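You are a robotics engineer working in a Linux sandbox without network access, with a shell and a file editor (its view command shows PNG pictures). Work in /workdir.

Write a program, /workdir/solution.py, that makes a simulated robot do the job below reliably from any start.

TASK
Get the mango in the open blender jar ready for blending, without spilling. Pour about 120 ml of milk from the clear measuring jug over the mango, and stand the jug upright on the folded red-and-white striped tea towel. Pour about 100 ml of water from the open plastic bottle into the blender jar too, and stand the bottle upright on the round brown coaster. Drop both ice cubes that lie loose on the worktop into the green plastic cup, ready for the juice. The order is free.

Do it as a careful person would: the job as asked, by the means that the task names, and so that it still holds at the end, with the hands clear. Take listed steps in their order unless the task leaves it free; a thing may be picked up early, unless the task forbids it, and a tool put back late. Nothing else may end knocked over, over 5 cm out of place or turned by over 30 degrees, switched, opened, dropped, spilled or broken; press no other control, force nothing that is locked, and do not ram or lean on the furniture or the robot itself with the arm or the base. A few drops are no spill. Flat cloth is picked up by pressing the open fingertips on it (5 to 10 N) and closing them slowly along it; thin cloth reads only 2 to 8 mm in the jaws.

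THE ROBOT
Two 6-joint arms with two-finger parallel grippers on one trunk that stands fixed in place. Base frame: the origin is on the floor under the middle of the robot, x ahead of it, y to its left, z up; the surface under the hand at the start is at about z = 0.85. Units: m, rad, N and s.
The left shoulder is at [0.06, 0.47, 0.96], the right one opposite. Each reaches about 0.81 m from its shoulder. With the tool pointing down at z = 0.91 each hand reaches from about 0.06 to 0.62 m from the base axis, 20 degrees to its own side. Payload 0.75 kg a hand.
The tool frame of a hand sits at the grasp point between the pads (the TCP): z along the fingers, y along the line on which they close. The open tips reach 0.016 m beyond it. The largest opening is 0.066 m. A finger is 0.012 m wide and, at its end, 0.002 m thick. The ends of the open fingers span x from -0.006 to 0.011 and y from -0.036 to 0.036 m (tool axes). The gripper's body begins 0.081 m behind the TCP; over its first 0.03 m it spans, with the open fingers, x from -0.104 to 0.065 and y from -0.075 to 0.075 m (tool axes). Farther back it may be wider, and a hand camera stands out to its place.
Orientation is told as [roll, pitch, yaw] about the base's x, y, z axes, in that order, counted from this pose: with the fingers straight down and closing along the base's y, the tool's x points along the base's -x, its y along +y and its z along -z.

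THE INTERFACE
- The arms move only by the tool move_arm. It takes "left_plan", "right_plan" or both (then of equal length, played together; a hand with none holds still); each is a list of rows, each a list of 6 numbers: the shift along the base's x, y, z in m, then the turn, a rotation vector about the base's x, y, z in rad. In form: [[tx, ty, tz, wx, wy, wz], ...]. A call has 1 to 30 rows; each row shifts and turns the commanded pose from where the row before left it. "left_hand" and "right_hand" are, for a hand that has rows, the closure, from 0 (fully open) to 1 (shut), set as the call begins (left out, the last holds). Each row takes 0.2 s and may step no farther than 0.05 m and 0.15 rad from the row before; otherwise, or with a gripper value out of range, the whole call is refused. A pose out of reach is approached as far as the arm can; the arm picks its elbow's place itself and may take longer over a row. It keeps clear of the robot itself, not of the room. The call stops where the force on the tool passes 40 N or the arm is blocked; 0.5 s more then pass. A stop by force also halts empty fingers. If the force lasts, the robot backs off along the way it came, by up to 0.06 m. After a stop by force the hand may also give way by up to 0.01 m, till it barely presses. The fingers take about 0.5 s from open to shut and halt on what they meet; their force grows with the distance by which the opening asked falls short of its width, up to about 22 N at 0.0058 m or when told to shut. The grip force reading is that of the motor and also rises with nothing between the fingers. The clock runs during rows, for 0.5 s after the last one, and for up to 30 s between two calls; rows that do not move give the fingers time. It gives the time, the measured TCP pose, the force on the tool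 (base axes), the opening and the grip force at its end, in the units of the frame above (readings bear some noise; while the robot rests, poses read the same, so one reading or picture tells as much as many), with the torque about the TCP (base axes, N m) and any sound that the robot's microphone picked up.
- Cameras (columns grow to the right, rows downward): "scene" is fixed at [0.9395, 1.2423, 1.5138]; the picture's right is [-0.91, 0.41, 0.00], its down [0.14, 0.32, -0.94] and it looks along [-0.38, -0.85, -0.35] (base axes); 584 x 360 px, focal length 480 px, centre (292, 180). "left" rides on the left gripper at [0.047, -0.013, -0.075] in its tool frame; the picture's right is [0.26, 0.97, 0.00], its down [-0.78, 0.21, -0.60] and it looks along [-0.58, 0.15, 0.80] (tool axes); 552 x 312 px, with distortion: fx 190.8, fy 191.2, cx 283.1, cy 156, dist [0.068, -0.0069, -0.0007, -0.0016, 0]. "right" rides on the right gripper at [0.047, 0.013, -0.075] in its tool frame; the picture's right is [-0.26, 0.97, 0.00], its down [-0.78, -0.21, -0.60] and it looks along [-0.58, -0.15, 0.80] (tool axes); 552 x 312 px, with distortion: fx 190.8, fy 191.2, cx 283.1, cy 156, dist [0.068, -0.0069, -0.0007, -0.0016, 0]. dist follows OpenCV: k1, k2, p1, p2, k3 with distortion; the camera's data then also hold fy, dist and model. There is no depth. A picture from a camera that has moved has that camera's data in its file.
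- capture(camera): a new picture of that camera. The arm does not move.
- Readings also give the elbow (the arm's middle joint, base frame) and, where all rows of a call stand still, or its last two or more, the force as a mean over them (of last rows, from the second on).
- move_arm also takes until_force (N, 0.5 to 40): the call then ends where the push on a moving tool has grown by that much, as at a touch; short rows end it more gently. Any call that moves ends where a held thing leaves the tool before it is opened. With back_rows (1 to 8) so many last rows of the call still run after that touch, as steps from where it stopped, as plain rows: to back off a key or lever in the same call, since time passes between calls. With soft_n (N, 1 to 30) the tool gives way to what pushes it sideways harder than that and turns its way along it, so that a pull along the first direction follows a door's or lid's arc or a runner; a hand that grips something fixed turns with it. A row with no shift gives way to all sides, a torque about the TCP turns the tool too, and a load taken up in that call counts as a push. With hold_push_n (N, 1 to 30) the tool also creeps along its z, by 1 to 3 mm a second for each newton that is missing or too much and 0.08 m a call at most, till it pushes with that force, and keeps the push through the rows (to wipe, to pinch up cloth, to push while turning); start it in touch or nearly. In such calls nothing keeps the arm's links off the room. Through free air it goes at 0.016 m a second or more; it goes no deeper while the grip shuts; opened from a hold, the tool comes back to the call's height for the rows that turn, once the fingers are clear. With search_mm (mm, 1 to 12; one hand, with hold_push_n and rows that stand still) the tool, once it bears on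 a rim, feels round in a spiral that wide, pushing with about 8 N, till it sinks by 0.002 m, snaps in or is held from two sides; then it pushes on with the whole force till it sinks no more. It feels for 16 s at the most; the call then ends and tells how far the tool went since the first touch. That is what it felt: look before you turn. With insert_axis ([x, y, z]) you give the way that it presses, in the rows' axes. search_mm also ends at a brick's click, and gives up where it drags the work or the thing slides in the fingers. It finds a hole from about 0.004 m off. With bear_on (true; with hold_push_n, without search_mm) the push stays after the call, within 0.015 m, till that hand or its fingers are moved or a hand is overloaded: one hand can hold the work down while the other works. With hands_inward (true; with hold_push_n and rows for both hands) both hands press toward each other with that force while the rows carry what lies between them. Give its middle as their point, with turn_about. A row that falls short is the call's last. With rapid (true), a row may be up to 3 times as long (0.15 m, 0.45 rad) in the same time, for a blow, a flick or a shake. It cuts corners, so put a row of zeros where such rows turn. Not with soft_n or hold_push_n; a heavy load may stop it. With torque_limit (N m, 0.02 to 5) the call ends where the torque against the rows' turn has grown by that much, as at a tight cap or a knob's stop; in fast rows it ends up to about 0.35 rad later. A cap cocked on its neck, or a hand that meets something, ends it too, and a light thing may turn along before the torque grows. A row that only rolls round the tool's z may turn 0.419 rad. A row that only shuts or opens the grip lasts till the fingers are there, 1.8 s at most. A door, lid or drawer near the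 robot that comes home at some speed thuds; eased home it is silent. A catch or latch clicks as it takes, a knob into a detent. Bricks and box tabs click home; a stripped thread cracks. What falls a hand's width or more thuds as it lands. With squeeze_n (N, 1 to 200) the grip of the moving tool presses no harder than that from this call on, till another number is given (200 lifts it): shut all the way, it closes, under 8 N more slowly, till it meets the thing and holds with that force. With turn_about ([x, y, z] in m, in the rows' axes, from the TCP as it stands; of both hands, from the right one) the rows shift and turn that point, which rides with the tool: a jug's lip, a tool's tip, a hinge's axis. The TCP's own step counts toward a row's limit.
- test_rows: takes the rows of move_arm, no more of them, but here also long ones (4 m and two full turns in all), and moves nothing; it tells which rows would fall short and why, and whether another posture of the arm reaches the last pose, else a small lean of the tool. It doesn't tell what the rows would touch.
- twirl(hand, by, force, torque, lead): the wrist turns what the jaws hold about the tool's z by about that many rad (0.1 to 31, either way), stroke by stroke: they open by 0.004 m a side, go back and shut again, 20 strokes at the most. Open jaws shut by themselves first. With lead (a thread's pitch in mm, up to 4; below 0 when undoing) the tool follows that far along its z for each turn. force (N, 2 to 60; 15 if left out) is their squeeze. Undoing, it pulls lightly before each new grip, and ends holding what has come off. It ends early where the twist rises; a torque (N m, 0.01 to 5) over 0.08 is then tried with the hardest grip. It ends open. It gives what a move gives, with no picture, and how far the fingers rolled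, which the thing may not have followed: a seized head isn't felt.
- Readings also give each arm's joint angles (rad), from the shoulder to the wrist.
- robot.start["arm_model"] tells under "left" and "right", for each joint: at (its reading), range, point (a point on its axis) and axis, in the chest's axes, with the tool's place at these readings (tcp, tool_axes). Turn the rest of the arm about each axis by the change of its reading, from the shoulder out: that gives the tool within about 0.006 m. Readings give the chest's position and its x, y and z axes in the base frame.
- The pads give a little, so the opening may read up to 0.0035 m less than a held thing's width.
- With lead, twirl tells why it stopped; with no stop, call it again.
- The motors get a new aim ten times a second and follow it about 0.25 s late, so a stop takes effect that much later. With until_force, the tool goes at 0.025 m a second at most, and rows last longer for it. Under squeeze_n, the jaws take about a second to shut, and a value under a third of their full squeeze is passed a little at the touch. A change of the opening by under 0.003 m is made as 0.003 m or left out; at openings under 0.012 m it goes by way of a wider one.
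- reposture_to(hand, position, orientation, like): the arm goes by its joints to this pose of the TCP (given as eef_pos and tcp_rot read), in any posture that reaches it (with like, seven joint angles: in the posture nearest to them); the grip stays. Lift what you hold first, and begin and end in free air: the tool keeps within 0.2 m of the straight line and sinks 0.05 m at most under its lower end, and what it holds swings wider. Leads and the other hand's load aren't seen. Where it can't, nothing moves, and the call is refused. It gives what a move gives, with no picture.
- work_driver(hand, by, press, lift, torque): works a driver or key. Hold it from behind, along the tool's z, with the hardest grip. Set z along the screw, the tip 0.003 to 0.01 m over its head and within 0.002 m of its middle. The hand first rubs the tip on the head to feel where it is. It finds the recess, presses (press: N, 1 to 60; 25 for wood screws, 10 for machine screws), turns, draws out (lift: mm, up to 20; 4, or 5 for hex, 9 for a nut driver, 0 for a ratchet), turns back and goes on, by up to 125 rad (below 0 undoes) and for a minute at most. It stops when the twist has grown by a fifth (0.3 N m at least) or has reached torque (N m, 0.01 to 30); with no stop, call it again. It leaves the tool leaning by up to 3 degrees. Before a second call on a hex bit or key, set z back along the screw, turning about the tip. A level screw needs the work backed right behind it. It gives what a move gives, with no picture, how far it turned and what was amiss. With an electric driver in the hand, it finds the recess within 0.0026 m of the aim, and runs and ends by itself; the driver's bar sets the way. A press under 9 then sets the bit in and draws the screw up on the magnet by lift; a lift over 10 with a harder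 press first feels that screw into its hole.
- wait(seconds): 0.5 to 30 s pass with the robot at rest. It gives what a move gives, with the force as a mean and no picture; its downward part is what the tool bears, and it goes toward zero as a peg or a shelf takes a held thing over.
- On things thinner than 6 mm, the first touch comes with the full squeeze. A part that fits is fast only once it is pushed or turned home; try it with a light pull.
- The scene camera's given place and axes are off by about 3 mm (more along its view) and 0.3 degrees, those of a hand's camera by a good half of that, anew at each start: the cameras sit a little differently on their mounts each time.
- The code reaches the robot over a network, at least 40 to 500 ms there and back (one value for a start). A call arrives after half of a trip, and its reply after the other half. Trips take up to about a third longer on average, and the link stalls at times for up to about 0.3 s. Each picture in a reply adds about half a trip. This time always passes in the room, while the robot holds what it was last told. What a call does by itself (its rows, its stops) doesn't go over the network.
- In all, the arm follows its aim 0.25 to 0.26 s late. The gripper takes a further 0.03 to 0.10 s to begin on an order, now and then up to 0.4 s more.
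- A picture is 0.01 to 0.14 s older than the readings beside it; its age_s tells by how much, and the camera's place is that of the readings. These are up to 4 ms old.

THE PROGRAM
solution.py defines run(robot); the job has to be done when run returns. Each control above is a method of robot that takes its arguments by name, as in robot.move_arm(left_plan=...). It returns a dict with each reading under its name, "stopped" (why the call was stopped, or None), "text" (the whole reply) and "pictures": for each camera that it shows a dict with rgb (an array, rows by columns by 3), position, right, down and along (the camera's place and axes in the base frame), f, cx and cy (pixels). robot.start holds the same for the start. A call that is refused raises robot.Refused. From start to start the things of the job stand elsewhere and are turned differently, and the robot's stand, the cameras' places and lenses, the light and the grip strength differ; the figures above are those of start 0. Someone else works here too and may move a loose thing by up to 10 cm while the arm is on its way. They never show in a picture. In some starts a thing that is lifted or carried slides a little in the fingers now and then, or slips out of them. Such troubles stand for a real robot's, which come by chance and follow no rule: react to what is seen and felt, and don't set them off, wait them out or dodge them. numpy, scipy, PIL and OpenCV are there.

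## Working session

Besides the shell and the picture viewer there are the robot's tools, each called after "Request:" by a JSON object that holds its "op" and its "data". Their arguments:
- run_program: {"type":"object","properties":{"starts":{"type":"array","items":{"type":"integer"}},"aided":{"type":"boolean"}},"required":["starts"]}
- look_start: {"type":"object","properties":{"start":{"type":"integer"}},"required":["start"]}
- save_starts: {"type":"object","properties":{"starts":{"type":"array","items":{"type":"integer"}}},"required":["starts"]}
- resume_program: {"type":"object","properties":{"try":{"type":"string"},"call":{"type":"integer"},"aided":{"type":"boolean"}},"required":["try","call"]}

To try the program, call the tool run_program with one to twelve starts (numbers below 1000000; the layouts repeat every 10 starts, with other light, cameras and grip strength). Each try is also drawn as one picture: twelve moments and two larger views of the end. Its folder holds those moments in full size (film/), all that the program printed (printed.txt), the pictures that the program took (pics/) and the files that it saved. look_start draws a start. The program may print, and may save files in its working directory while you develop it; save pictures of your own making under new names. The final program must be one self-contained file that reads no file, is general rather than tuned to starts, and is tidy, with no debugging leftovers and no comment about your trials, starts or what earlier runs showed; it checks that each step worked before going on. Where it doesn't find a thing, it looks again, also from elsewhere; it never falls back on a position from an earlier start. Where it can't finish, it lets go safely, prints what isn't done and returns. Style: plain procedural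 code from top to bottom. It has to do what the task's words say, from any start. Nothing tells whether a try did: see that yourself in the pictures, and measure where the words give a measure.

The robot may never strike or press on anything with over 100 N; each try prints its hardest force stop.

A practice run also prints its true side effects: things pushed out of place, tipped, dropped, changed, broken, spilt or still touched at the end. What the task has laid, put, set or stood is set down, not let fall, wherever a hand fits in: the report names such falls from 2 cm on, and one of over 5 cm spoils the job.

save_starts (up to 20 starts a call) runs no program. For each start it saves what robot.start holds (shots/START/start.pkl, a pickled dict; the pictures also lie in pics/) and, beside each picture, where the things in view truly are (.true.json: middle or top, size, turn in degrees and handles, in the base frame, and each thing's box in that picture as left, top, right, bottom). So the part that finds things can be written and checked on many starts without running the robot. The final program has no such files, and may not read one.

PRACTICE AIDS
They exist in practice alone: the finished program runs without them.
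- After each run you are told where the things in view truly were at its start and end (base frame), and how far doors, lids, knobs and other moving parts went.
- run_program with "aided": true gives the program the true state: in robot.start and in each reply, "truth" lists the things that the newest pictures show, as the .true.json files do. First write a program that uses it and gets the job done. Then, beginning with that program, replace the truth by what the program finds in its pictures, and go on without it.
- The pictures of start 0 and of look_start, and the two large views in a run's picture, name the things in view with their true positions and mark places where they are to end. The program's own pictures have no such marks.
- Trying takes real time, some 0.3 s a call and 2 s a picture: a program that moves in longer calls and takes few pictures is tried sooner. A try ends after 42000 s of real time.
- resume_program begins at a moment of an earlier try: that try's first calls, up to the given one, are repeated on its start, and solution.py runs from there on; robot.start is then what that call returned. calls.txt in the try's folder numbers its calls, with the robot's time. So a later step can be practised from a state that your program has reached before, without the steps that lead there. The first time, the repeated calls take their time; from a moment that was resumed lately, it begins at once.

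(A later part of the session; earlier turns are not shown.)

```bash
cd /workdir/dev; cat src/25_plan.py src/30_motion.py
```

```text
# ---------------------------------------------------------------- keeping clear

class Trouble(Exception):
    """A step that did not work."""


# Balls (x, y, z, radius) in the tool's axes; those of a finger are counted from its pad.
FINGER_BALLS = np.array([[0.002, 0.003, 0.010, 0.007], [0.002, 0.007, -0.005, 0.011], [-0.008, 0.012, -0.025, 0.012],
                         [0.010, 0.012, -0.025, 0.012], [-0.017, 0.016, -0.046, 0.015], [0.019, 0.016, -0.046, 0.015],
                         [0, 0.018, -0.066, 0.02]])
HAND_BALLS = np.array([[0, y, -0.09, 0.027] for y in (-0.06, -0.03, 0, 0.03, 0.06)]
                      + [[0.052, 0, -0.08, 0.024], [-0.082, 0, -0.118, 0.036], [-0.045, 0, -0.12, 0.025],
                         [0, 0, -0.13, 0.042], [0, 0, -0.17, 0.042]])

# Upright posts that enclose each thing, as rows of distance along its heading, radius and height.
POSTS = {"jar": [[0, 0.062, 0.232], [0.075, 0.015, 0.22], [0.1, 0.016, 0.22]],
         "jug": [[0, 0.06, 0.146], [0.058, 0.014, 0.146], [-0.075, 0.014, 0.136], [-0.094, 0.014, 0.136]],
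         "bottle": [[0, 0.033, 0.15], [0, 0.025, 0.18], [0, 0.016, 0.214]],
         "cup": [[0, 0.037, 0.101]],
         "ice": [[0, 0.016, 0.024]]}


def true_joints(hand):
    return arms[hand]["q"] + arms[hand]["error"][:6]


def tool_pose(hand):
    return forward(hand, true_joints(hand))[:2]


def hand_balls(load, width):
    finger = FINGER_BALLS + [0, width / 2, 0, 0]
    return np.vstack([load["skin"] if load else np.zeros((0, 4)), finger, finger * [1, -1, 1, 1], HAND_BALLS])


def arm_balls(hand, q, width):
    """Balls that enclose what the hand holds, the hand and, in the last six rows, the forearm."""
    p, R, elbow, wrist = forward(hand, q)
    balls = hand_balls(arms[hand]["load"], width)
    balls[:, :3] = p + balls[:, :3] @ R.T
    return np.vstack([balls, np.c_[np.linspace(wrist, elbow, 6), np.full(6, 0.04)]]), elbow


def surroundings(hand, but=None):
    """All that this arm has to keep clear of."""
    posts = [[*shoulder(h)[:2], 0.07, shoulder(h)[2]] for h in arms]
    for name, thing in things.items():
        if name != but and not any(arm["load"] and arm["load"]["name"] == name for arm in arms.values()):
            posts += [[*(thing["at"] + along * level(thing["heading"]))[:2], radius, thing["at"][2] + height]
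                      for along, radius, height in POSTS.get(name.split()[0], [])]
    other = OTHER[hand]
    return {"posts": np.array(posts), "balls": arm_balls(other, true_joints(other), arms[other]["width"])[0]}


def clearance(hand, q, room, width):
    """The smallest gap between the arm with its load and the room; the worktop itself may be touched."""
    balls, elbow = arm_balls(hand, q, width)
    c, posts = balls[:, :3], room["posts"]
    beside, above = cdist(c[:, :2], posts[:, :2]) - posts[:, 2], c[:, 2:] - posts[:, 3]
    gaps = np.hypot(np.maximum(beside, 0), np.maximum(above, 0)) + np.minimum(np.maximum(beside, above), 0)
    gaps = np.minimum(gaps.min(1), (cdist(c, room["balls"][:, :3]) - room["balls"][:, 3]).min(1) - 0.015)
    gaps[:-6] = np.minimum(gaps[:-6], cdist(c[:-6], np.linspace(shoulder(hand), elbow, 6)).min(1) - 0.035)
    return (np.minimum(np.minimum(gaps, clutter_gaps(c)), c[:, 2] - TABLE + 0.03) - balls[:, 3]).min()


def eased(n):
    """n fractions up to 1 that start and end slowly."""
    return 0.5 - 0.5 * np.cos(np.pi * np.arange(1, n + 1) / n)


def between(start, end, f):
    return start[0] + f * (end[0] - start[0]), turn(f * turn_vector(end[1] @ start[1].T)) @ start[1]


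def line(start, end, step=0.03, swing=0.09):
    """Poses along a straight line, at most this far apart."""
    far, spin = np.linalg.norm(end[0] - start[0]), np.linalg.norm(turn_vector(end[1] @ start[1].T))
    return [between(start, end, f) for f in eased(int(np.ceil(1.57 * max(far / step, spin / swing, 0.1))))]


def in_range(hand, q):
    read = q - arms[hand]["error"][:6]
    return (read > JOINT_LOW).all() and (read < JOINT_HIGH).all()


def joint_path(hand, poses, q):
    """The joints along these poses, or None where the arm can't follow them."""
    path = []
    for pose in poses:
        new = inverse(hand, *pose, q)
        if new is None or np.abs(new - q).max() > 0.6 or not in_range(hand, new):
            return None
        path.append(new)
        q = new
    return path


def awkwardness(hand, path):
    """Grows near the joints' limits, a straight wrist and a stretched or folded elbow."""
    read = np.array(path) - arms[hand]["error"][:6]
    spare = np.minimum(read - JOINT_LOW, JOINT_HIGH - read).min()
    bend, elbow = np.abs(read[:, 4]).min(), read[:, 2]
    return (3 * max(0.25 - spare, 0) + 3 * max(0.45 - bend, 0) + 30 * max(0.25 - bend, 0)
            + 2 * max(1.05 - elbow.min(), 0) + max(elbow.max() - 2.4, 0) + 0.05 * np.abs(read[:, [3, 5]]).max())


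def choose(hand, options, room, width, least=0.006):
    """Ranks options, each with a cost and poses to pass in straight lines, by cost, comfort and clearance."""
    able = []
    for option in options:
        firsts = [q for q in solutions(hand, *option["poses"][0]) if in_range(hand, q)]
        if firsts and all(solutions(hand, *pose) for pose in option["poses"]):
            poses = [pose for a, b in zip(option["poses"], option["poses"][1:]) for pose in line(a, b, 0.04, 0.2)]
            for path in filter(None, (joint_path(hand, option["poses"][:1] + poses, q) for q in firsts)):
                able.append(dict(option, path=path, cost=option["cost"] + awkwardness(hand, path)))
    ranked = []
    for option in sorted(able, key=lambda o: o["cost"]):
        if sum(o["cost"] < option["cost"] for o in ranked) >= 6:
            break
        gap = min(clearance(hand, q, room, width) for q in option["path"])
        if gap > least:
            ranked.append(dict(option, gap=gap, cost=option["cost"] + 40 * max(0.03 - gap, 0)))
    return sorted(ranked, key=lambda o: o["cost"])


def hop_is_safe(hand, a, b, room, margin):
    """Whether turning all joints evenly from a to b stays clear, near the straight line and, with a vessel, upright."""
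    start, end, load = forward(hand, a)[0], forward(hand, b)[0], arms[hand]["load"]
    steps = np.linspace(0, 1, int(np.abs((b - a) * [2, 2, 1.5, 1, 1, 1]).max() / 0.08) + 3)[1:-1]
    for f in sorted(steps, key=lambda f: abs(f - 0.5)):
        q = a + f * (b - a)
        p, R = forward(hand, q)[:2]
        if p[2] < min(start[2], end[2]) - 0.025 or np.linalg.norm(p - start - f * (end - start)) > 0.12:
            return False
        if load and load["liquid"] and (R @ load["axes"])[2, 2] < np.cos(0.3):
            return False
        if clearance(hand, q, room, arms[hand]["width"]) < margin:
            return False
    return True


def waypoints(hand, a, b):
    """Postures above the line from a to b, and some with a nearly straight wrist, where its bend can change sides."""
    start, end = forward(hand, a)[:2], forward(hand, b)[:2]
    points = [np.array([waist, lean, 1.9 - lean, roll, bend, -roll]) for waist, lean, roll, bend in
              product(np.linspace(a[0], b[0], 3), (-0.6, -0.25, 0.1), (-1.4, 0, 1.4), (-0.25, 0.25))]
    for f, lift, out, spin in product(np.linspace(0, 1, 5), (0, 0.07, 0.15, 0.25), (-0.1, 0, 0.1), (-0.6, 0, 0.6)):
        if out == 0 or spin == 0:
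            p, R = between(start, end, f)
            points += solutions(hand, p + lift * UP + out * level(heading_of(p - shoulder(hand))), rot_z(spin) @ R)
    return [q for q in points if in_range(hand, q) and q[2] > 0.7 and abs(q[4]) > 0.2]


def find_route(hand, goal):
    """Joint postures that lead safely from here to the goal, or None."""
    room, width = surroundings(hand), arms[hand]["width"]
    nodes = [true_joints(hand), goal]
    margins = [min(0.03, clearance(hand, q, room, width) - 0.003) for q in nodes]
    if hop_is_safe(hand, *nodes, room, min(margins)):
        return [goal]
    nodes += [q for q in waypoints(hand, *nodes) if clearance(hand, q, room, width) > 0.035]
    margins += [0.03] * (len(nodes) - 2)
    cost = 0.6 + cdist(*[np.array(nodes) * [2, 2, 1.5, 0.6, 0.8, 0.5]] * 2) ** 1.5
    checked = set()
    for _ in range(2000):
        before, route = dijkstra(cost, indices=0, return_predecessors=True)[1], [1]
        while route[0] > 0:
            route.insert(0, before[route[0]])
        if route[0] < 0:
            break
        for i, j in set(zip(route, route[1:])) - checked:
            if not hop_is_safe(hand, nodes[i], nodes[j], room, min(margins[i], margins[j])):
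                cost[i, j] = np.inf
                break
            checked.add((i, j))
        else:
            return [nodes[i] for i in route[1:]]
    return None


# ---------------------------------------------------------------- moving

def note(reply):
    for hand in arms:
        arms[hand].update(q=read_joints(reply, hand), width=reply[hand + "_grip_width"])
    return reply


def look(robot, camera):
    return make_view(robot.capture(camera=camera)["pictures"][camera], camera if camera in arms else None)


def hop(robot, hand, q, splits=3):
    """Turns all joints evenly to this true posture, in halves where the robot refuses it or stops short."""
    read = q - arms[hand]["error"][:6]
    p, R = forward(hand, read)[:2]
    try:
        note(robot.reposture_to(hand=hand, position=p.tolist(), orientation=to_rpy(R).tolist(),
                                like=np.insert(read, 2, 0).tolist()))
    except robot.Refused:
        pass
    reached, axes = forward(hand, arms[hand]["q"])[:2]
    if np.linalg.norm(reached - p) > 0.04 or np.linalg.norm(turn_vector(axes @ R.T)) > 0.1:
        if splits == 0:
            raise Trouble(f"the {hand} arm was held up")
        hop(robot, hand, (true_joints(hand) + q) / 2, splits - 1)
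        hop(robot, hand, q, splits - 1)


def travel(robot, hand, options, purpose):
    """Goes to the first pose of the first option to which there is a safe way, and gives that option."""
    for option in options[:6]:
        route = find_route(hand, option["path"][0])
        if route:
            for q in route:
                hop(robot, hand, q)
            return option
    raise Trouble(f"the {hand} arm finds no safe way to {purpose}")


def follow(robot, hand, poses, rest=1, **options):
    """Leads the true TCP through these poses, one to a row, and gives the last reply."""
    path = joint_path(hand, poses, true_joints(hand))
    if path is None:
        raise Trouble(f"the {hand} arm can't reach that far")
    read = [forward(hand, q)[:2] for q in [arms[hand]["q"]] + [q - arms[hand]["error"][:6] for q in path]]
    rows = [np.r_[b[0] - a[0], turn_vector(b[1] @ a[1].T)].tolist() for a, b in zip(read, read[1:])]
    rows += [[0.0] * 6] * rest
    for k in range(0, len(rows), 30):
        reply = note(robot.move_arm(**{hand + "_plan": rows[k:k + 30]}, **options))
        if reply["stopped"]:
            break
    return reply


def move(robot, hand, pose, step=0.02, swing=0.07, **options):
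    return follow(robot, hand, line(tool_pose(hand), pose, step, swing), **options)


def settle(robot, hand, pose, tolerance=0.002, tries=3):
    """Takes up what the joints' friction and sag have left between the tool and this pose."""
    for _ in range(tries):
        p, R = tool_pose(hand)
        if np.linalg.norm(p - pose[0]) < tolerance and np.linalg.norm(turn_vector(R @ pose[1].T)) < 8 * tolerance:
            break
        move(robot, hand, pose)


def grip(robot, hand, width, rows=4, **options):
    closure = float(np.clip(1 - width / OPEN, 0, 1))
    return note(robot.move_arm(**{hand + "_plan": [[0.0] * 6] * rows, hand + "_hand": closure}, **options))
```

```bash
cd /workdir/dev; cat src/60_options.py p5.py devcal.py devcal_extra.py survey_def.py
```

```text
# ---------------------------------------------------------------- ways to grasp, pour, watch and set down

HANDLE_RADIUS = 0.0965
ROUND = np.radians(np.arange(0, 360, 10))


def ring(radius, height, n=12):
    a = np.linspace(0, 2 * np.pi, n, endpoint=False)
    return np.c_[radius * np.cos(a), radius * np.sin(a), np.full(n, height)]


def skin_of(name):
    """Points on a thing's surface, in its own axes."""
    if name == "jug":
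        rings = [ring(np.interp(z, *JUG.T), z, 16) for z in np.linspace(0, 0.145, 6)]
        return np.vstack(rings + [[[0.07, 0, 0.145], [-0.103, 0, 0.135], [-0.103, 0, 0.03]]])
    if name == "bottle":
        return np.vstack([ring(np.interp(z, *BOTTLE.T), z, 8) for z in (0, 0.035, 0.07, 0.1, 0.135, 0.165, 0.19, 0.213)])
    return np.vstack([ring(0.016, z, 6) for z in (0, 0.023)])


def set_load(hand, name, foot, axes):
    """Notes how a thing with this foot and these axes sits in the hand."""
    p, R = tool_pose(hand)
    skin = (foot - p + skin_of(name) @ axes.T) @ R
    arms[hand]["load"] = {"name": name, "liquid": name in ("jug", "bottle"), "foot": R.T @ (foot - p), "axes": R.T @ axes,
                          "skin": np.c_[skin, np.zeros(len(skin))], "width": arms[hand]["width"]}


def holding_pose(load, foot, axes):
    """The tool's pose that gives the held thing this foot and these axes."""
    R = axes @ load["axes"].T
    return foot - R @ load["foot"], R


def grasp_options(name):
    at, own = things[name]["at"], things[name]["heading"]
    options = []
    if name == "bottle":  # The jaws barely span it, so they slide down over its shoulder.
        for heading, pitch in product(ROUND, (15, 20, 25)):
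            R, p = tool_axes(heading, np.radians(pitch)), at + 0.078 * UP + 0.008 * level(heading)
            poses = [p + 0.11 * UP - 0.085 * level(heading), p + 0.11 * UP, p]
            options.append({"cost": 0.02 * abs(pitch - 20), "poses": [(p, R) for p in poses]})
    elif name == "jug":  # One finger goes inside the handle's hook, so that the jug can't swing.
        for side, pitch in product((-1, 1), (15, 20, 25, 30)):
            R, p = tool_axes(own + side * np.pi / 2, np.radians(pitch)), at + 0.087 * UP - HANDLE_RADIUS * level(own)
            options += [{"cost": 0.02 * abs(pitch - 20) + 10 * (0.075 - back), "poses": [(p - back * R[:, 2], R), (p, R)]}
                        for back in (0.075, 0.05)]
    else:
        for quarter, askew, pitch in product(range(4), (-0.2, 0, 0.2), (90, 75, 60, 48)):
            R, p = tool_axes(own + quarter * np.pi / 2 + askew, np.radians(pitch)), at + 0.012 * UP
            p = p - 0.007 * R[:, 2]
            options.append({"cost": 0.01 * (90 - pitch) + 2 * abs(askew), "poses": [(p - 0.07 * R[:, 2], R), (p, R)]})
    return options


def pouring_pose(load, heading, twist, tilt):
    """The vessel tipped toward this heading, its lip just clear of the jar; it is over the jar from 45 degrees on."""
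    lip = [0.07, 0, 0.145] if load["name"] == "jug" else 0.012 * level(-twist) + 0.213 * UP
    axes = turn(tilt * level(heading + np.pi / 2)) @ rot_z(heading + twist)
    back = np.interp(np.degrees(tilt), [10, 45], [0.08, 0.015]) * level(heading)
    p, R = holding_pose(load, -back - axes @ lip, axes)
    balls = hand_balls(load, load["width"])
    c, radius = p + balls[:, :3] @ R.T, balls[:, 3]
    outside = np.maximum(np.linalg.norm(c[:, :2], axis=1) - radius - 0.075, 0)
    return things["jar"]["at"] + p + (JAR[-1, 0] + 0.024 + (radius - c[:, 2] - 1.5 * outside).max()) * UP, R


def pouring_options(load):
    if load["name"] == "jug":
        twists = [(t, 0.002 * t * t) for t in (-20, -10, 0, 10, 20)]
    else:
        across = np.degrees(heading_of(load["axes"][1]))
        twists = [(half - across + t, 0.0005 * t * t) for half in (0, 180) for t in (-15, 0, 15)]
    return [{"cost": cost, "heading": heading, "twist": np.radians(twist),
             "poses": [pouring_pose(load, heading, np.radians(twist), tilt) for tilt in np.radians([10, 28, 45, 60, 75, 92])]}
            for heading, (twist, cost) in product(ROUND, twists)]


def viewing_pose(hand, target, heading, dip, distance):
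    """The tool's pose in which its camera, this far off and this far above, sees the target ahead of the fingertips."""
    R = tool_axes(heading, dip + 0.3)
    return target - distance * (np.cos(dip) * level(heading) - np.sin(dip) * UP) - R @ (arms[hand]["mount"][0] * [1, 0, 1]), R


def is_hidden(eye, targets, room):
    """Whether something stands between the eye and any of these points."""
    c, posts = np.vstack([np.linspace(eye, target, 25) for target in targets]), room["posts"]
    in_post = (cdist(c[:, :2], posts[:, :2]) < posts[:, 2]) & (c[:, 2:] < posts[:, 3])
    return in_post.any() or (cdist(c, room["balls"][:, :3]) < room["balls"][:, 3] + 0.01).any()


def watching_options(hand, room):
    """Poses from which this hand's camera has a free view of the level in the jar."""
    at, options = things["jar"]["at"], []
    for heading, dip, distance in product(ROUND, (8, 16, 24), (0.2, 0.25)):
        p, R = viewing_pose(hand, at + 0.125 * UP, heading, np.radians(dip), distance)
        wall = [at + z * UP - 0.066 * level(heading + a) for z in (0.085, 0.15) for a in (-0.5, 0, 0.5)]
        if not is_hidden(p + R @ arms[hand]["mount"][0], wall, room):
            options.append({"cost": 0.03 * dip + 6 * distance, "poses": [(p, R)]})
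    return options


def standing_options(load, foot):
    options = []
    for heading in ROUND:
        p, R = holding_pose(load, foot, rot_z(heading))
        options.append({"cost": 0, "poses": [(p + 0.06 * UP, R), (p, R), (p - 0.06 * R[:, 2], R)]})
    return options


def dropping_options(load):
    """Ways to bring the held cube just inside the cup's rim."""
    cube, options = load["foot"] + 0.012 * load["axes"][:, 2], []
    for heading, pitch in product(ROUND[::2], (90, 78, 66)):
        R = tool_axes(heading, np.radians(pitch))
        p = things["cup"]["at"] + (CUP[-1, 0] - 0.006) * UP - R @ cube
        options.append({"cost": 0.012 * (90 - pitch), "poses": [(p + 0.07 * UP, R), (p, R)]})
    return options


def pick(robot,h,name,width,**kw):
    o=travel(robot,h,choose(h,grasp_options(name),surroundings(h,name),width),'grasp')
    print(name,'grasp',o['cost'],o['gap'],o['path'][-1])
    grip(robot,h,width,rows=1);settle(robot,h,o['poses'][0]);snap(robot,h,'pre '+name)
    for pose in o['poses'][1:]:
        move(robot,h,pose,0.015);settle(robot,h,pose)
    snap(robot,h,'at '+name);show(robot.wait(seconds=.5),name,h,'at')
    show(grip(robot,h,0,rows=6,**kw),name,h,'grip')
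    snap(robot,h,'grip '+name)
    set_load(h,name,things[name]['at'],rot_z(things[name]['heading']))
    p,R=tool_pose(h);show(move(robot,h,(p+.05*UP,R),0.012),name,h,'lift');snap(robot,h,'lift '+name)
def pour(robot,h,tilts):
    load=arms[h]['load'];w=OTHER[h];name=load['name']
    for o in choose(h,pouring_options(load),surroundings(h),arms[h]['width']):
        room=surroundings(w);room['balls']=np.vstack([arm_balls(h,q,arms[h]['width'])[0] for q in o['path'][::2]])
        views=choose(w,watching_options(w,room),room,OPEN,0.02)
        if views:break
    print('pour',np.degrees([o['heading'],o['twist']]),o['cost'],o['gap'],o['path'][0],o['path'][-1])
    v=travel(robot,w,views,'watch');print('watch',v['cost'],v['gap'],v['poses'][0][0],v['path'][0])
    travel(robot,h,[o],'pour');snap(robot,w,'pour0');snap(robot,h,'held '+name)
    at=lambda t:pouring_pose(load,o['heading'],o['twist'],np.radians(t))
    show(follow(robot,h,[at(10+(tilts[0]-10)*f) for f in eased(28)]),name,h,'tilt')
    for t in tilts:
        move(robot,h,at(t),0.004,0.012);r=robot.wait(seconds=2.5);show(r,name,h,f'{t} {np.degrees(np.arccos((tool_pose(h)[1]@load["axes"])[2,2])):.2f}');snap(robot,w,f'{name} {t}')
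    robot.wait(seconds=4);snap(robot,w,f'{name} late')
    show(follow(robot,h,[at(t+(10-t)*f) for f in eased(24)]),name,h,'back');snap(robot,w,'pour1');snap(robot,h,'held '+name)
    home(robot,w)
def home(robot,h): travel(robot,h,[{'path':[arms[h]['home']+arms[h]['error'][:6]]}],'home')
def place(robot,h,target,top,width):
    load=arms[h]['load'];name=load['name'];foot=things[target]['at']*[1,1,0]+(TABLE+top)*UP
    o=travel(robot,h,choose(h,standing_options(load,foot),surroundings(h),arms[h]['width']),'place');print('place',o['cost'],o['gap'],o['path'][0])
    settle(robot,h,o['poses'][0]);snap(robot,h,'over '+target);p,R=o['poses'][1]
    move(robot,h,(p+.02*UP,R),.01)
    for k in range(9):
        r=note(robot.move_arm(**{h+'_plan':[[0,0,-.004,0,0,0],[0]*6]}));show(r,name,h,f'down {(tool_pose(h)[0]-p)[2]*1000:.1f}')
    show(grip(robot,h,width),name,h,'open');p,R=tool_pose(h)
    things[name]={'at':foot,'heading':heading_of((R@load['axes'])[:,0])};arms[h]['load']=None
    show(move(robot,h,(p-.06*R[:,2],R),.012),name,h,'away');snap(robot,h,'placed '+name)
def run(robot):
    s=dev_start(robot);things.update(from_truth(DEV_T[s]))
    for k,t in enumerate(ice_truth(DEV_T[s])): things[f'ice {k}']=t
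    pick(robot,'left','bottle',OPEN)
    pour(robot,'left',np.arange(83,99.1,1))
    place(robot,'left','coaster',.006,OPEN);home(robot,'left')
    pick(robot,'right','jug',.038)
    pour(robot,'right',np.arange(56,86.1,2))
    place(robot,'right','towel',.01,.038);grip(robot,'right',OPEN);home(robot,'right')
    for n in('ice 0','ice 1'):
        h='left';pick(robot,h,n,.045,squeeze_n=10)
        o=travel(robot,h,choose(h,dropping_options(arms[h]['load']),surroundings(h,'cup'),.023),'drop');print('drop',o['cost'],o['gap'])
        settle(robot,h,o['poses'][0]);snap(robot,h,'over cup');move(robot,h,o['poses'][1],.012);settle(robot,h,o['poses'][1]);show(robot.wait(seconds=.5),n,h,'in')
        show(grip(robot,h,.034),n,h,'open');arms[h]['load']=None;del things[n];move(robot,h,o['poses'][0]);snap(robot,h,'dropped')
    home(robot,'left')
DEV_ERR={0: {'left': [0.00685, -0.00483, 0.00025, -0.03343, 0.00324, -0.01385, 0.00015, -0.00109, 0.00116, 0.00097, 0.00093, 0.00033], 'right': [-0.00267, -0.00595, -0.00172, 0.01855, -0.01856, -0.06901, 0.00047, -0.00238, -0.00107, 0.00164, -0.00023, 0.00034]}, 1: {'left': [0.04085, 0.00579, -0.00358, -0.1085, -0.04117, -0.00897, -0.0006, -0.00184, -0.00106, 1e-05, 0.00257, 0.00055], 'right': [-0.01503, -0.01198, 0.01109, 0.02944, -0.01642, 0.05706, -1e-05, 0.0004, -0.0013, 0.00142, -0.00059, 0.00015]}, 2: {'left': [0.01015, 0.00235, -0.01122, -0.00286, -0.01894, -0.00599, -0.00046, -0.00206, -0.0005, -0.00121, -0.00333, 0.00059], 'right': [0.00649, 0.00542, -0.00821, -0.05396, 0.02063, -0.01414, -0.00073, 0.00017, -0.00055, -0.00039, 0.00492, -0.00016]}, 3: {'left': [-0.01125, -0.00207, 0.00571, 0.04071, 0.02016, 0.01812, -0.00029, -0.00127, -0.00051, -0.00074, -0.00031, 0.00027], 'right': [-0.00544, -0.00074, 0.00679, 0.01929, 0.01928,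 0.01711, 0.00016, 0.00029, -0.00056, -0.0034, -0.00103, 1e-05]}, 4: {'left': [-0.01076, -0.00088, 0.00695, 0.02252, 0.00075, -0.02563, -0.00195, -0.00125, 0.00066, -0.00095, -0.00088, 0.00056], 'right': [0.0147, 0.00342, -0.00428, -0.03717, -0.0167, 0.03504, -0.00346, -0.00061, 0.00113, -0.00201, 0.00136, 7e-05]}, 5: {'left': [-0.00719, -0.00231, 0.00481, 0.00885, 0.00822, -0.05189, 0.00045, -0.00133, -0.00024, 0.0014, -0.00081, 0.00054], 'right': [-0.00415, 0.00224, -0.00587, 0.01771, 0.00394, -0.05435, 5e-05, -0.001, -0.00131, -0.00118, 0.00026, 2e-05]}, 6: {'left': [-0.00241, 0.00988, -0.00432, 0.02518, -0.02681, -0.01503, -0.0007, 0.00053, 0.00096, -0.00432, -0.00044, -2e-05], 'right': [-0.00258, 0.00756, -0.00184, -0.01558, -0.00746, -0.0285, -0.0002, -0.00042, -0.00078, -0.00166, -0.00015, -3e-05]}, 7: {'left': [0.01197, 0.00167, 0.00707, -0.03546, 0.00789, -0.02306, -0.00249, -0.00025, 0.00032, -0.00354, 0.00476, 0.00033], 'right': [-0.0064, 0.00075, 0.00605, 0.02792, 0.00047, -0.0092, -2e-05, -0.00155, 0.00076, -0.00096, 0.00025, 0.00036]}, 8: {'left': [-0.0303, -0.00263, 0.00365, 0.07047, 0.04369, 0.01084, 0.00221, -0.00139, -0.00011, 0.00326, 0.00089, 0.00017], 'right': [-0.00576, -0.00348, 0.0069, 0.03155, 0.01902, -0.01268, 0.00035, -0.00021, 0.0004, -5e-05, -0.00226, 2e-05]}, 9: {'left': [0.01846, 0.0146, -0.02476, -0.02439, -0.03486, 0.0093, 0.0025, -0.0012, -0.00123, -0.00332, 0.00376, 0.00011], 'right': [0.00206, 0.00335, -0.00511, -0.05568, 0.01961, -0.07952, -0.00129, -0.00066, 0.00016, -7e-05, 0.00052, -0.00027]}}
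DEV_JUG={0: [0.304, -0.139, 0.922], 1: [0.281, -0.243, 0.922], 2: [0.317, -0.246, 0.922], 3: [0.322, -0.177, 0.922], 4: [0.358, -0.237, 0.922], 5: [0.349, -0.271, 0.922], 6: [0.367, -0.157, 0.922], 7: [0.352, -0.216, 0.922], 8: [0.313, -0.346, 0.922], 9: [0.328, -0.222, 0.922]}
import pickle
np.set_printoptions(suppress=True,linewidth=200,precision=4)
def tr(r,n): return [t for t in r['truth'] if t['name']==n]
def dev_start(robot,s=None):
    if s is None:
        c=tr(robot.start,'measuring jug')[0]['centre'];s=min(DEV_JUG,key=lambda k:np.linalg.norm(np.subtract(DEV_JUG[k],c)))
    for h in arms:
        set_up_arm(robot.start,h);arms[h]['error']=np.array(DEV_ERR[s][h])
    note(robot.start)
    return s
LOG=[]
def snap(robot,cam,tag=''):
    r=robot.capture(camera=cam);v=make_view(r['pictures'][cam],cam if cam in arms else None)
    v.update(tag=tag,truth=r.get('truth'),tool={h:tool_pose(h) for h in arms});LOG.append(v);pickle.dump(LOG,open('log.pkl','wb'));return v
def cam_at(hand,eye,target,spin=0.0,lift=0.3):
    z=unit(np.subtract(target,eye));x=unit(np.cross(z,-UP)) if abs(z[2])<0.98 else unit(np.cross(np.subtract(eye,shoulder(hand)),-UP))
    Rc=np.array([x,np.cross(z,x),z]).T@rot_z(spin)@turn([-lift,0,0])
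    off,ax=arms[hand]['mount'];R=Rc@ax.T
    return np.array(eye)-R@off,R
DEV_T={0: [{'name': 'measuring jug', 'centre': [0.304, -0.139, 0.922], 'yaw': 98.0, 'tilt': 0, 'foot_top_z': [0.85, 0.995]}, {'name': 'blender jar', 'centre': [0.48, 0.076, 0.966], 'yaw': -90.0, 'tilt': 0, 'foot_top_z': [0.85, 1.082]}, {'name': 'folded tea towel', 'centre': [0.611, -0.185, 0.858], 'yaw': 92.0, 'tilt': 0, 'foot_top_z': [0.849, 0.867]}, {'name': 'water bottle', 'centre': [0.462, 0.243, 0.956], 'yaw': 5.0, 'tilt': 0, 'foot_top_z': [0.85, 1.063]}, {'name': 'coaster', 'centre': [0.423, 0.491, 0.853], 'yaw': 80.0, 'tilt': 0, 'foot_top_z': [0.85, 0.856]}, {'name': 'plastic cup', 'centre': [0.305, 0.044, 0.9], 'yaw': 18.0, 'tilt': 0, 'foot_top_z': [0.85, 0.95]}, {'name': 'ice cube', 'centre': [0.285, 0.258, 0.861], 'yaw': 46.0, 'tilt': 0, 'foot_top_z': [0.85, 0.872]}, {'name': 'ice cube', 'centre': [0.246, 0.216, 0.861], 'yaw': 179.0, 'tilt': 0, 'foot_top_z': [0.85, 0.872]}], 1: [{'name': 'measuring jug', 'centre': [0.281, -0.243, 0.922], 'yaw': 84.0, 'tilt': 0, 'foot_top_z': [0.85, 0.995]}, {'name': 'blender jar', 'centre': [0.48, 0.026, 0.966], 'yaw': -90.0, 'tilt': 0, 'foot_top_z': [0.85, 1.082]}, {'name': 'folded tea towel', 'centre': [0.629, -0.236, 0.858], 'yaw': -174.0, 'tilt': 0, 'foot_top_z': [0.849, 0.867]}, {'name': 'water bottle', 'centre': [0.368, 0.204, 0.956], 'yaw': -117.0, 'tilt': 0, 'foot_top_z': [0.85, 1.063]}, {'name': 'coaster', 'centre': [0.353, 0.357, 0.853], 'yaw': 163.0, 'tilt': 0, 'foot_top_z': [0.85, 0.856]}, {'name': 'plastic cup', 'centre': [0.26, 0.033, 0.9], 'yaw': -3.0, 'tilt': 0, 'foot_top_z': [0.85, 0.95]}, {'name': 'ice cube', 'centre': [0.243, 0.132, 0.861], 'yaw': -175.0, 'tilt': 0, 'foot_top_z': [0.85, 0.872]}, {'name': 'ice cube', 'centre': [0.348, 0.081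, 0.861], 'yaw': -110.0, 'tilt': 0, 'foot_top_z': [0.85, 0.872]}], 2: [{'name': 'measuring jug', 'centre': [0.317, -0.246, 0.922], 'yaw': 158.0, 'tilt': 0, 'foot_top_z': [0.85, 0.995]}, {'name': 'blender jar', 'centre': [0.48, -0.024, 0.966], 'yaw': -90.0, 'tilt': 0, 'foot_top_z': [0.85, 1.082]}, {'name': 'folded tea towel', 'centre': [0.563, -0.227, 0.858], 'yaw': 100.0, 'tilt': 0, 'foot_top_z': [0.849, 0.867]}, {'name': 'water bottle', 'centre': [0.422, 0.174, 0.956], 'yaw': 18.0, 'tilt': 0, 'foot_top_z': [0.85, 1.063]}, {'name': 'coaster', 'centre': [0.334, 0.359, 0.853], 'yaw': -72.0, 'tilt': 0, 'foot_top_z': [0.85, 0.856]}, {'name': 'plastic cup', 'centre': [0.352, -0.067, 0.9], 'yaw': 172.0, 'tilt': 0, 'foot_top_z': [0.85, 0.95]}, {'name': 'ice cube', 'centre': [0.276, 0.18, 0.861], 'yaw': -127.0, 'tilt': 0, 'foot_top_z': [0.85, 0.872]}, {'name': 'ice cube', 'centre': [0.241, 0.09, 0.861], 'yaw': -111.0, 'tilt': 0, 'foot_top_z': [0.85, 0.872]}], 3: [{'name': 'measuring jug', 'centre': [0.322, -0.177, 0.922], 'yaw': -31.0, 'tilt': 0, 'foot_top_z': [0.85, 0.995]}, {'name': 'blender jar', 'centre': [0.48, 0.026, 0.966], 'yaw': -90.0, 'tilt': 0, 'foot_top_z': [0.85, 1.082]}, {'name': 'folded tea towel', 'centre': [0.636, -0.227, 0.858], 'yaw': -28.0, 'tilt': 0, 'foot_top_z': [0.849, 0.867]}, {'name': 'water bottle', 'centre': [0.413, 0.212, 0.956], 'yaw': 171.0, 'tilt': 0, 'foot_top_z': [0.85, 1.063]}, {'name': 'coaster', 'centre': [0.401, 0.352, 0.853], 'yaw': -44.0, 'tilt': 0, 'foot_top_z': [0.85, 0.856]}, {'name': 'plastic cup', 'centre': [0.263, 0.0, 0.9], 'yaw': 11.0, 'tilt': 0, 'foot_top_z': [0.85, 0.95]}, {'name': 'ice cube', 'centre': [0.433, 0.141, 0.861], 'yaw': -104.0, 'tilt': 0, 'foot_top_z': [0.85, 0.872]}, {'name': 'ice cube', 'centre': [0.286, 0.089, 0.861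], 'yaw': -15.0, 'tilt': 0, 'foot_top_z': [0.85, 0.872]}], 4: [{'name': 'measuring jug', 'centre': [0.358, -0.237, 0.922], 'yaw': 97.0, 'tilt': 0, 'foot_top_z': [0.85, 0.995]}, {'name': 'blender jar', 'centre': [0.53, -0.024, 0.966], 'yaw': -90.0, 'tilt': 0, 'foot_top_z': [0.85, 1.082]}, {'name': 'folded tea towel', 'centre': [0.583, -0.259, 0.858], 'yaw': 158.0, 'tilt': 0, 'foot_top_z': [0.849, 0.867]}, {'name': 'water bottle', 'centre': [0.446, 0.186, 0.956], 'yaw': 44.0, 'tilt': 0, 'foot_top_z': [0.85, 1.063]}, {'name': 'coaster', 'centre': [0.377, 0.353, 0.853], 'yaw': 87.0, 'tilt': 0, 'foot_top_z': [0.85, 0.856]}, {'name': 'plastic cup', 'centre': [0.334, -0.065, 0.9], 'yaw': 106.0, 'tilt': 0, 'foot_top_z': [0.85, 0.95]}, {'name': 'ice cube', 'centre': [0.293, 0.191, 0.861], 'yaw': 111.0, 'tilt': 0, 'foot_top_z': [0.85, 0.872]}, {'name': 'ice cube', 'centre': [0.3, 0.104, 0.861], 'yaw': 175.0, 'tilt': 0, 'foot_top_z': [0.85, 0.872]}], 5: [{'name': 'measuring jug', 'centre': [0.349, -0.271, 0.922], 'yaw': -40.0, 'tilt': 0, 'foot_top_z': [0.85, 0.995]}, {'name': 'blender jar', 'centre': [0.48, -0.024, 0.966], 'yaw': -90.0, 'tilt': 0, 'foot_top_z': [0.85, 1.082]}, {'name': 'folded tea towel', 'centre': [0.637, -0.223, 0.858], 'yaw': 90.0, 'tilt': 0, 'foot_top_z': [0.849, 0.867]}, {'name': 'water bottle', 'centre': [0.395, 0.132, 0.956], 'yaw': 179.0, 'tilt': 0, 'foot_top_z': [0.85, 1.063]}, {'name': 'coaster', 'centre': [0.383, 0.294, 0.853], 'yaw': 97.0, 'tilt': 0, 'foot_top_z': [0.85, 0.856]}, {'name': 'plastic cup', 'centre': [0.268, -0.092, 0.9], 'yaw': 55.0, 'tilt': 0, 'foot_top_z': [0.85, 0.95]}, {'name': 'ice cube', 'centre': [0.382, -0.035, 0.861], 'yaw': 164.0, 'tilt': 0, 'foot_top_z': [0.85, 0.872]}, {'name': 'ice cube', 'centre': [0.249, 0.07, 0.861], 'yaw':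 10.0, 'tilt': 0, 'foot_top_z': [0.85, 0.872]}], 6: [{'name': 'measuring jug', 'centre': [0.367, -0.157, 0.922], 'yaw': 173.0, 'tilt': 0, 'foot_top_z': [0.85, 0.995]}, {'name': 'blender jar', 'centre': [0.53, 0.026, 0.966], 'yaw': -90.0, 'tilt': 0, 'foot_top_z': [0.85, 1.082]}, {'name': 'folded tea towel', 'centre': [0.689, -0.245, 0.858], 'yaw': 175.0, 'tilt': 0, 'foot_top_z': [0.849, 0.867]}, {'name': 'water bottle', 'centre': [0.359, 0.315, 0.956], 'yaw': 171.0, 'tilt': 0, 'foot_top_z': [0.85, 1.063]}, {'name': 'coaster', 'centre': [0.47, 0.32, 0.853], 'yaw': -90.0, 'tilt': 0, 'foot_top_z': [0.85, 0.856]}, {'name': 'ice cube', 'centre': [0.32, 0.214, 0.861], 'yaw': -107.0, 'tilt': 0, 'foot_top_z': [0.85, 0.872]}, {'name': 'plastic cup', 'centre': [0.341, 0.027, 0.9], 'yaw': -77.0, 'tilt': 0, 'foot_top_z': [0.85, 0.95]}, {'name': 'ice cube', 'centre': [0.405, 0.213, 0.861], 'yaw': 173.0, 'tilt': 0, 'foot_top_z': [0.85, 0.872]}], 7: [{'name': 'measuring jug', 'centre': [0.352, -0.216, 0.922], 'yaw': 130.0, 'tilt': 0, 'foot_top_z': [0.85, 0.995]}, {'name': 'blender jar', 'centre': [0.53, 0.026, 0.966], 'yaw': -90.0, 'tilt': 0, 'foot_top_z': [0.85, 1.082]}, {'name': 'folded tea towel', 'centre': [0.661, -0.212, 0.858], 'yaw': 98.0, 'tilt': 0, 'foot_top_z': [0.849, 0.867]}, {'name': 'water bottle', 'centre': [0.338, 0.222, 0.956], 'yaw': -136.0, 'tilt': 0, 'foot_top_z': [0.85, 1.063]}, {'name': 'coaster', 'centre': [0.413, 0.404, 0.853], 'yaw': 92.0, 'tilt': 0, 'foot_top_z': [0.85, 0.856]}, {'name': 'ice cube', 'centre': [0.359, 0.084, 0.861], 'yaw': 13.0, 'tilt': 0, 'foot_top_z': [0.85, 0.872]}, {'name': 'plastic cup', 'centre': [0.392, -0.016, 0.9], 'yaw': -178.0, 'tilt': 0, 'foot_top_z': [0.85, 0.95]}, {'name': 'ice cube', 'centre': [0.315, -0.015, 0.861], 'yaw': -1.0,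 'tilt': 0, 'foot_top_z': [0.85, 0.872]}], 8: [{'name': 'measuring jug', 'centre': [0.313, -0.346, 0.922], 'yaw': -9.0, 'tilt': 0, 'foot_top_z': [0.85, 0.995]}, {'name': 'blender jar', 'centre': [0.48, -0.074, 0.966], 'yaw': -90.0, 'tilt': 0, 'foot_top_z': [0.85, 1.082]}, {'name': 'folded tea towel', 'centre': [0.613, -0.318, 0.858], 'yaw': -159.0, 'tilt': 0, 'foot_top_z': [0.849, 0.867]}, {'name': 'water bottle', 'centre': [0.391, 0.158, 0.956], 'yaw': 136.0, 'tilt': 0, 'foot_top_z': [0.85, 1.063]}, {'name': 'coaster', 'centre': [0.408, 0.344, 0.853], 'yaw': -21.0, 'tilt': 0, 'foot_top_z': [0.85, 0.856]}, {'name': 'plastic cup', 'centre': [0.319, -0.079, 0.9], 'yaw': -109.0, 'tilt': 0, 'foot_top_z': [0.85, 0.95]}, {'name': 'ice cube', 'centre': [0.285, 0.077, 0.861], 'yaw': 59.0, 'tilt': 0, 'foot_top_z': [0.85, 0.872]}, {'name': 'ice cube', 'centre': [0.268, 0.129, 0.861], 'yaw': 179.0, 'tilt': 0, 'foot_top_z': [0.85, 0.872]}], 9: [{'name': 'measuring jug', 'centre': [0.328, -0.222, 0.922], 'yaw': 124.0, 'tilt': 0, 'foot_top_z': [0.85, 0.995]}, {'name': 'blender jar', 'centre': [0.48, 0.026, 0.966], 'yaw': -90.0, 'tilt': 0, 'foot_top_z': [0.85, 1.082]}, {'name': 'folded tea towel', 'centre': [0.567, -0.239, 0.858], 'yaw': -94.0, 'tilt': 0, 'foot_top_z': [0.849, 0.867]}, {'name': 'water bottle', 'centre': [0.283, 0.34, 0.956], 'yaw': -97.0, 'tilt': 0, 'foot_top_z': [0.85, 1.063]}, {'name': 'coaster', 'centre': [0.417, 0.383, 0.853], 'yaw': 173.0, 'tilt': 0, 'foot_top_z': [0.85, 0.856]}, {'name': 'ice cube', 'centre': [0.348, 0.246, 0.861], 'yaw': 176.0, 'tilt': 0, 'foot_top_z': [0.85, 0.872]}, {'name': 'plastic cup', 'centre': [0.287, 0.022, 0.9], 'yaw': 137.0, 'tilt': 0, 'foot_top_z': [0.85, 0.95]}, {'name': 'ice cube', 'centre': [0.379, 0.197, 0.861], 'yaw': 45.0, 'tilt':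 0, 'foot_top_z': [0.85, 0.872]}]}
NAMES={'jug':'measuring jug','jar':'blender jar','towel':'folded tea towel','bottle':'water bottle','coaster':'coaster','cup':'plastic cup'}
def from_truth(T):
    out={}
    for k,n in NAMES.items():
        for t in T:
            if t['name']==n and t['tilt']<3 and t['foot_top_z'][0]<.87:
                a=np.radians(t['yaw']);at=np.array([*t['centre'][:2],t['foot_top_z'][0]])
                if k=='jug': a+=np.pi;at=at+.0145*level(a)
                if k=='jar': at=at-.026*level(a)
                out[k]={'at':at,'heading':a}
    return out
def ice_truth(T): return [{'at':np.array([*t['centre'][:2],TABLE]),'heading':np.radians(t['yaw'])} for t in T if t['name']=='ice cube']
def show(r,n,h,tag):
    t=tr(r,NAMES.get(n,'ice cube'));p,R=tool_pose(h)
    t=sorted(t,key=lambda a:np.linalg.norm(a['centre']-p))[:1]
    print(r['time_s'],tag,[(a['centre'],a['yaw'],a['tilt'],np.round(R.T@(a['centre']-p)*1000,0)) for a in t],'w',r.get(h+'_grip_width'),'gf',r.get(h+'_grip_force'),'F',r.get(h+'_force'),r['stopped'] or '')
def clutter_gaps(c):
    return np.where((c[:,0]>.55)&((c[:,1]<-.36)|(c[:,1]>.08)),c[:,2]-1.0,1)
SURVEY=[(0.24,0.40,1.14,0.0,0.1,0.7),(0.40,0.44,1.15,0.25,-0.1,1.4),(0.50,0.30,1.14,-0.3,-0.35,0.6),(0.32,0.28,1.22,0.35,-0.1,-0.2),
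 (0.19,0.22,1.13,-0.3,-0.05,0.5),(0.34,0.12,1.14,0.0,-0.25,1.3),(0.21,0.08,1.20,0.25,-0.15,0.5),(0.25,-0.05,1.14,0.45,-0.2,0.3)]
def survey_pose(h,k):
    x,y,z,roll,pitch,yaw=SURVEY[k];s=SIDE[h]
    return np.array([x,-s*y,z]),rpy2R([s*roll,pitch,s*yaw])
```

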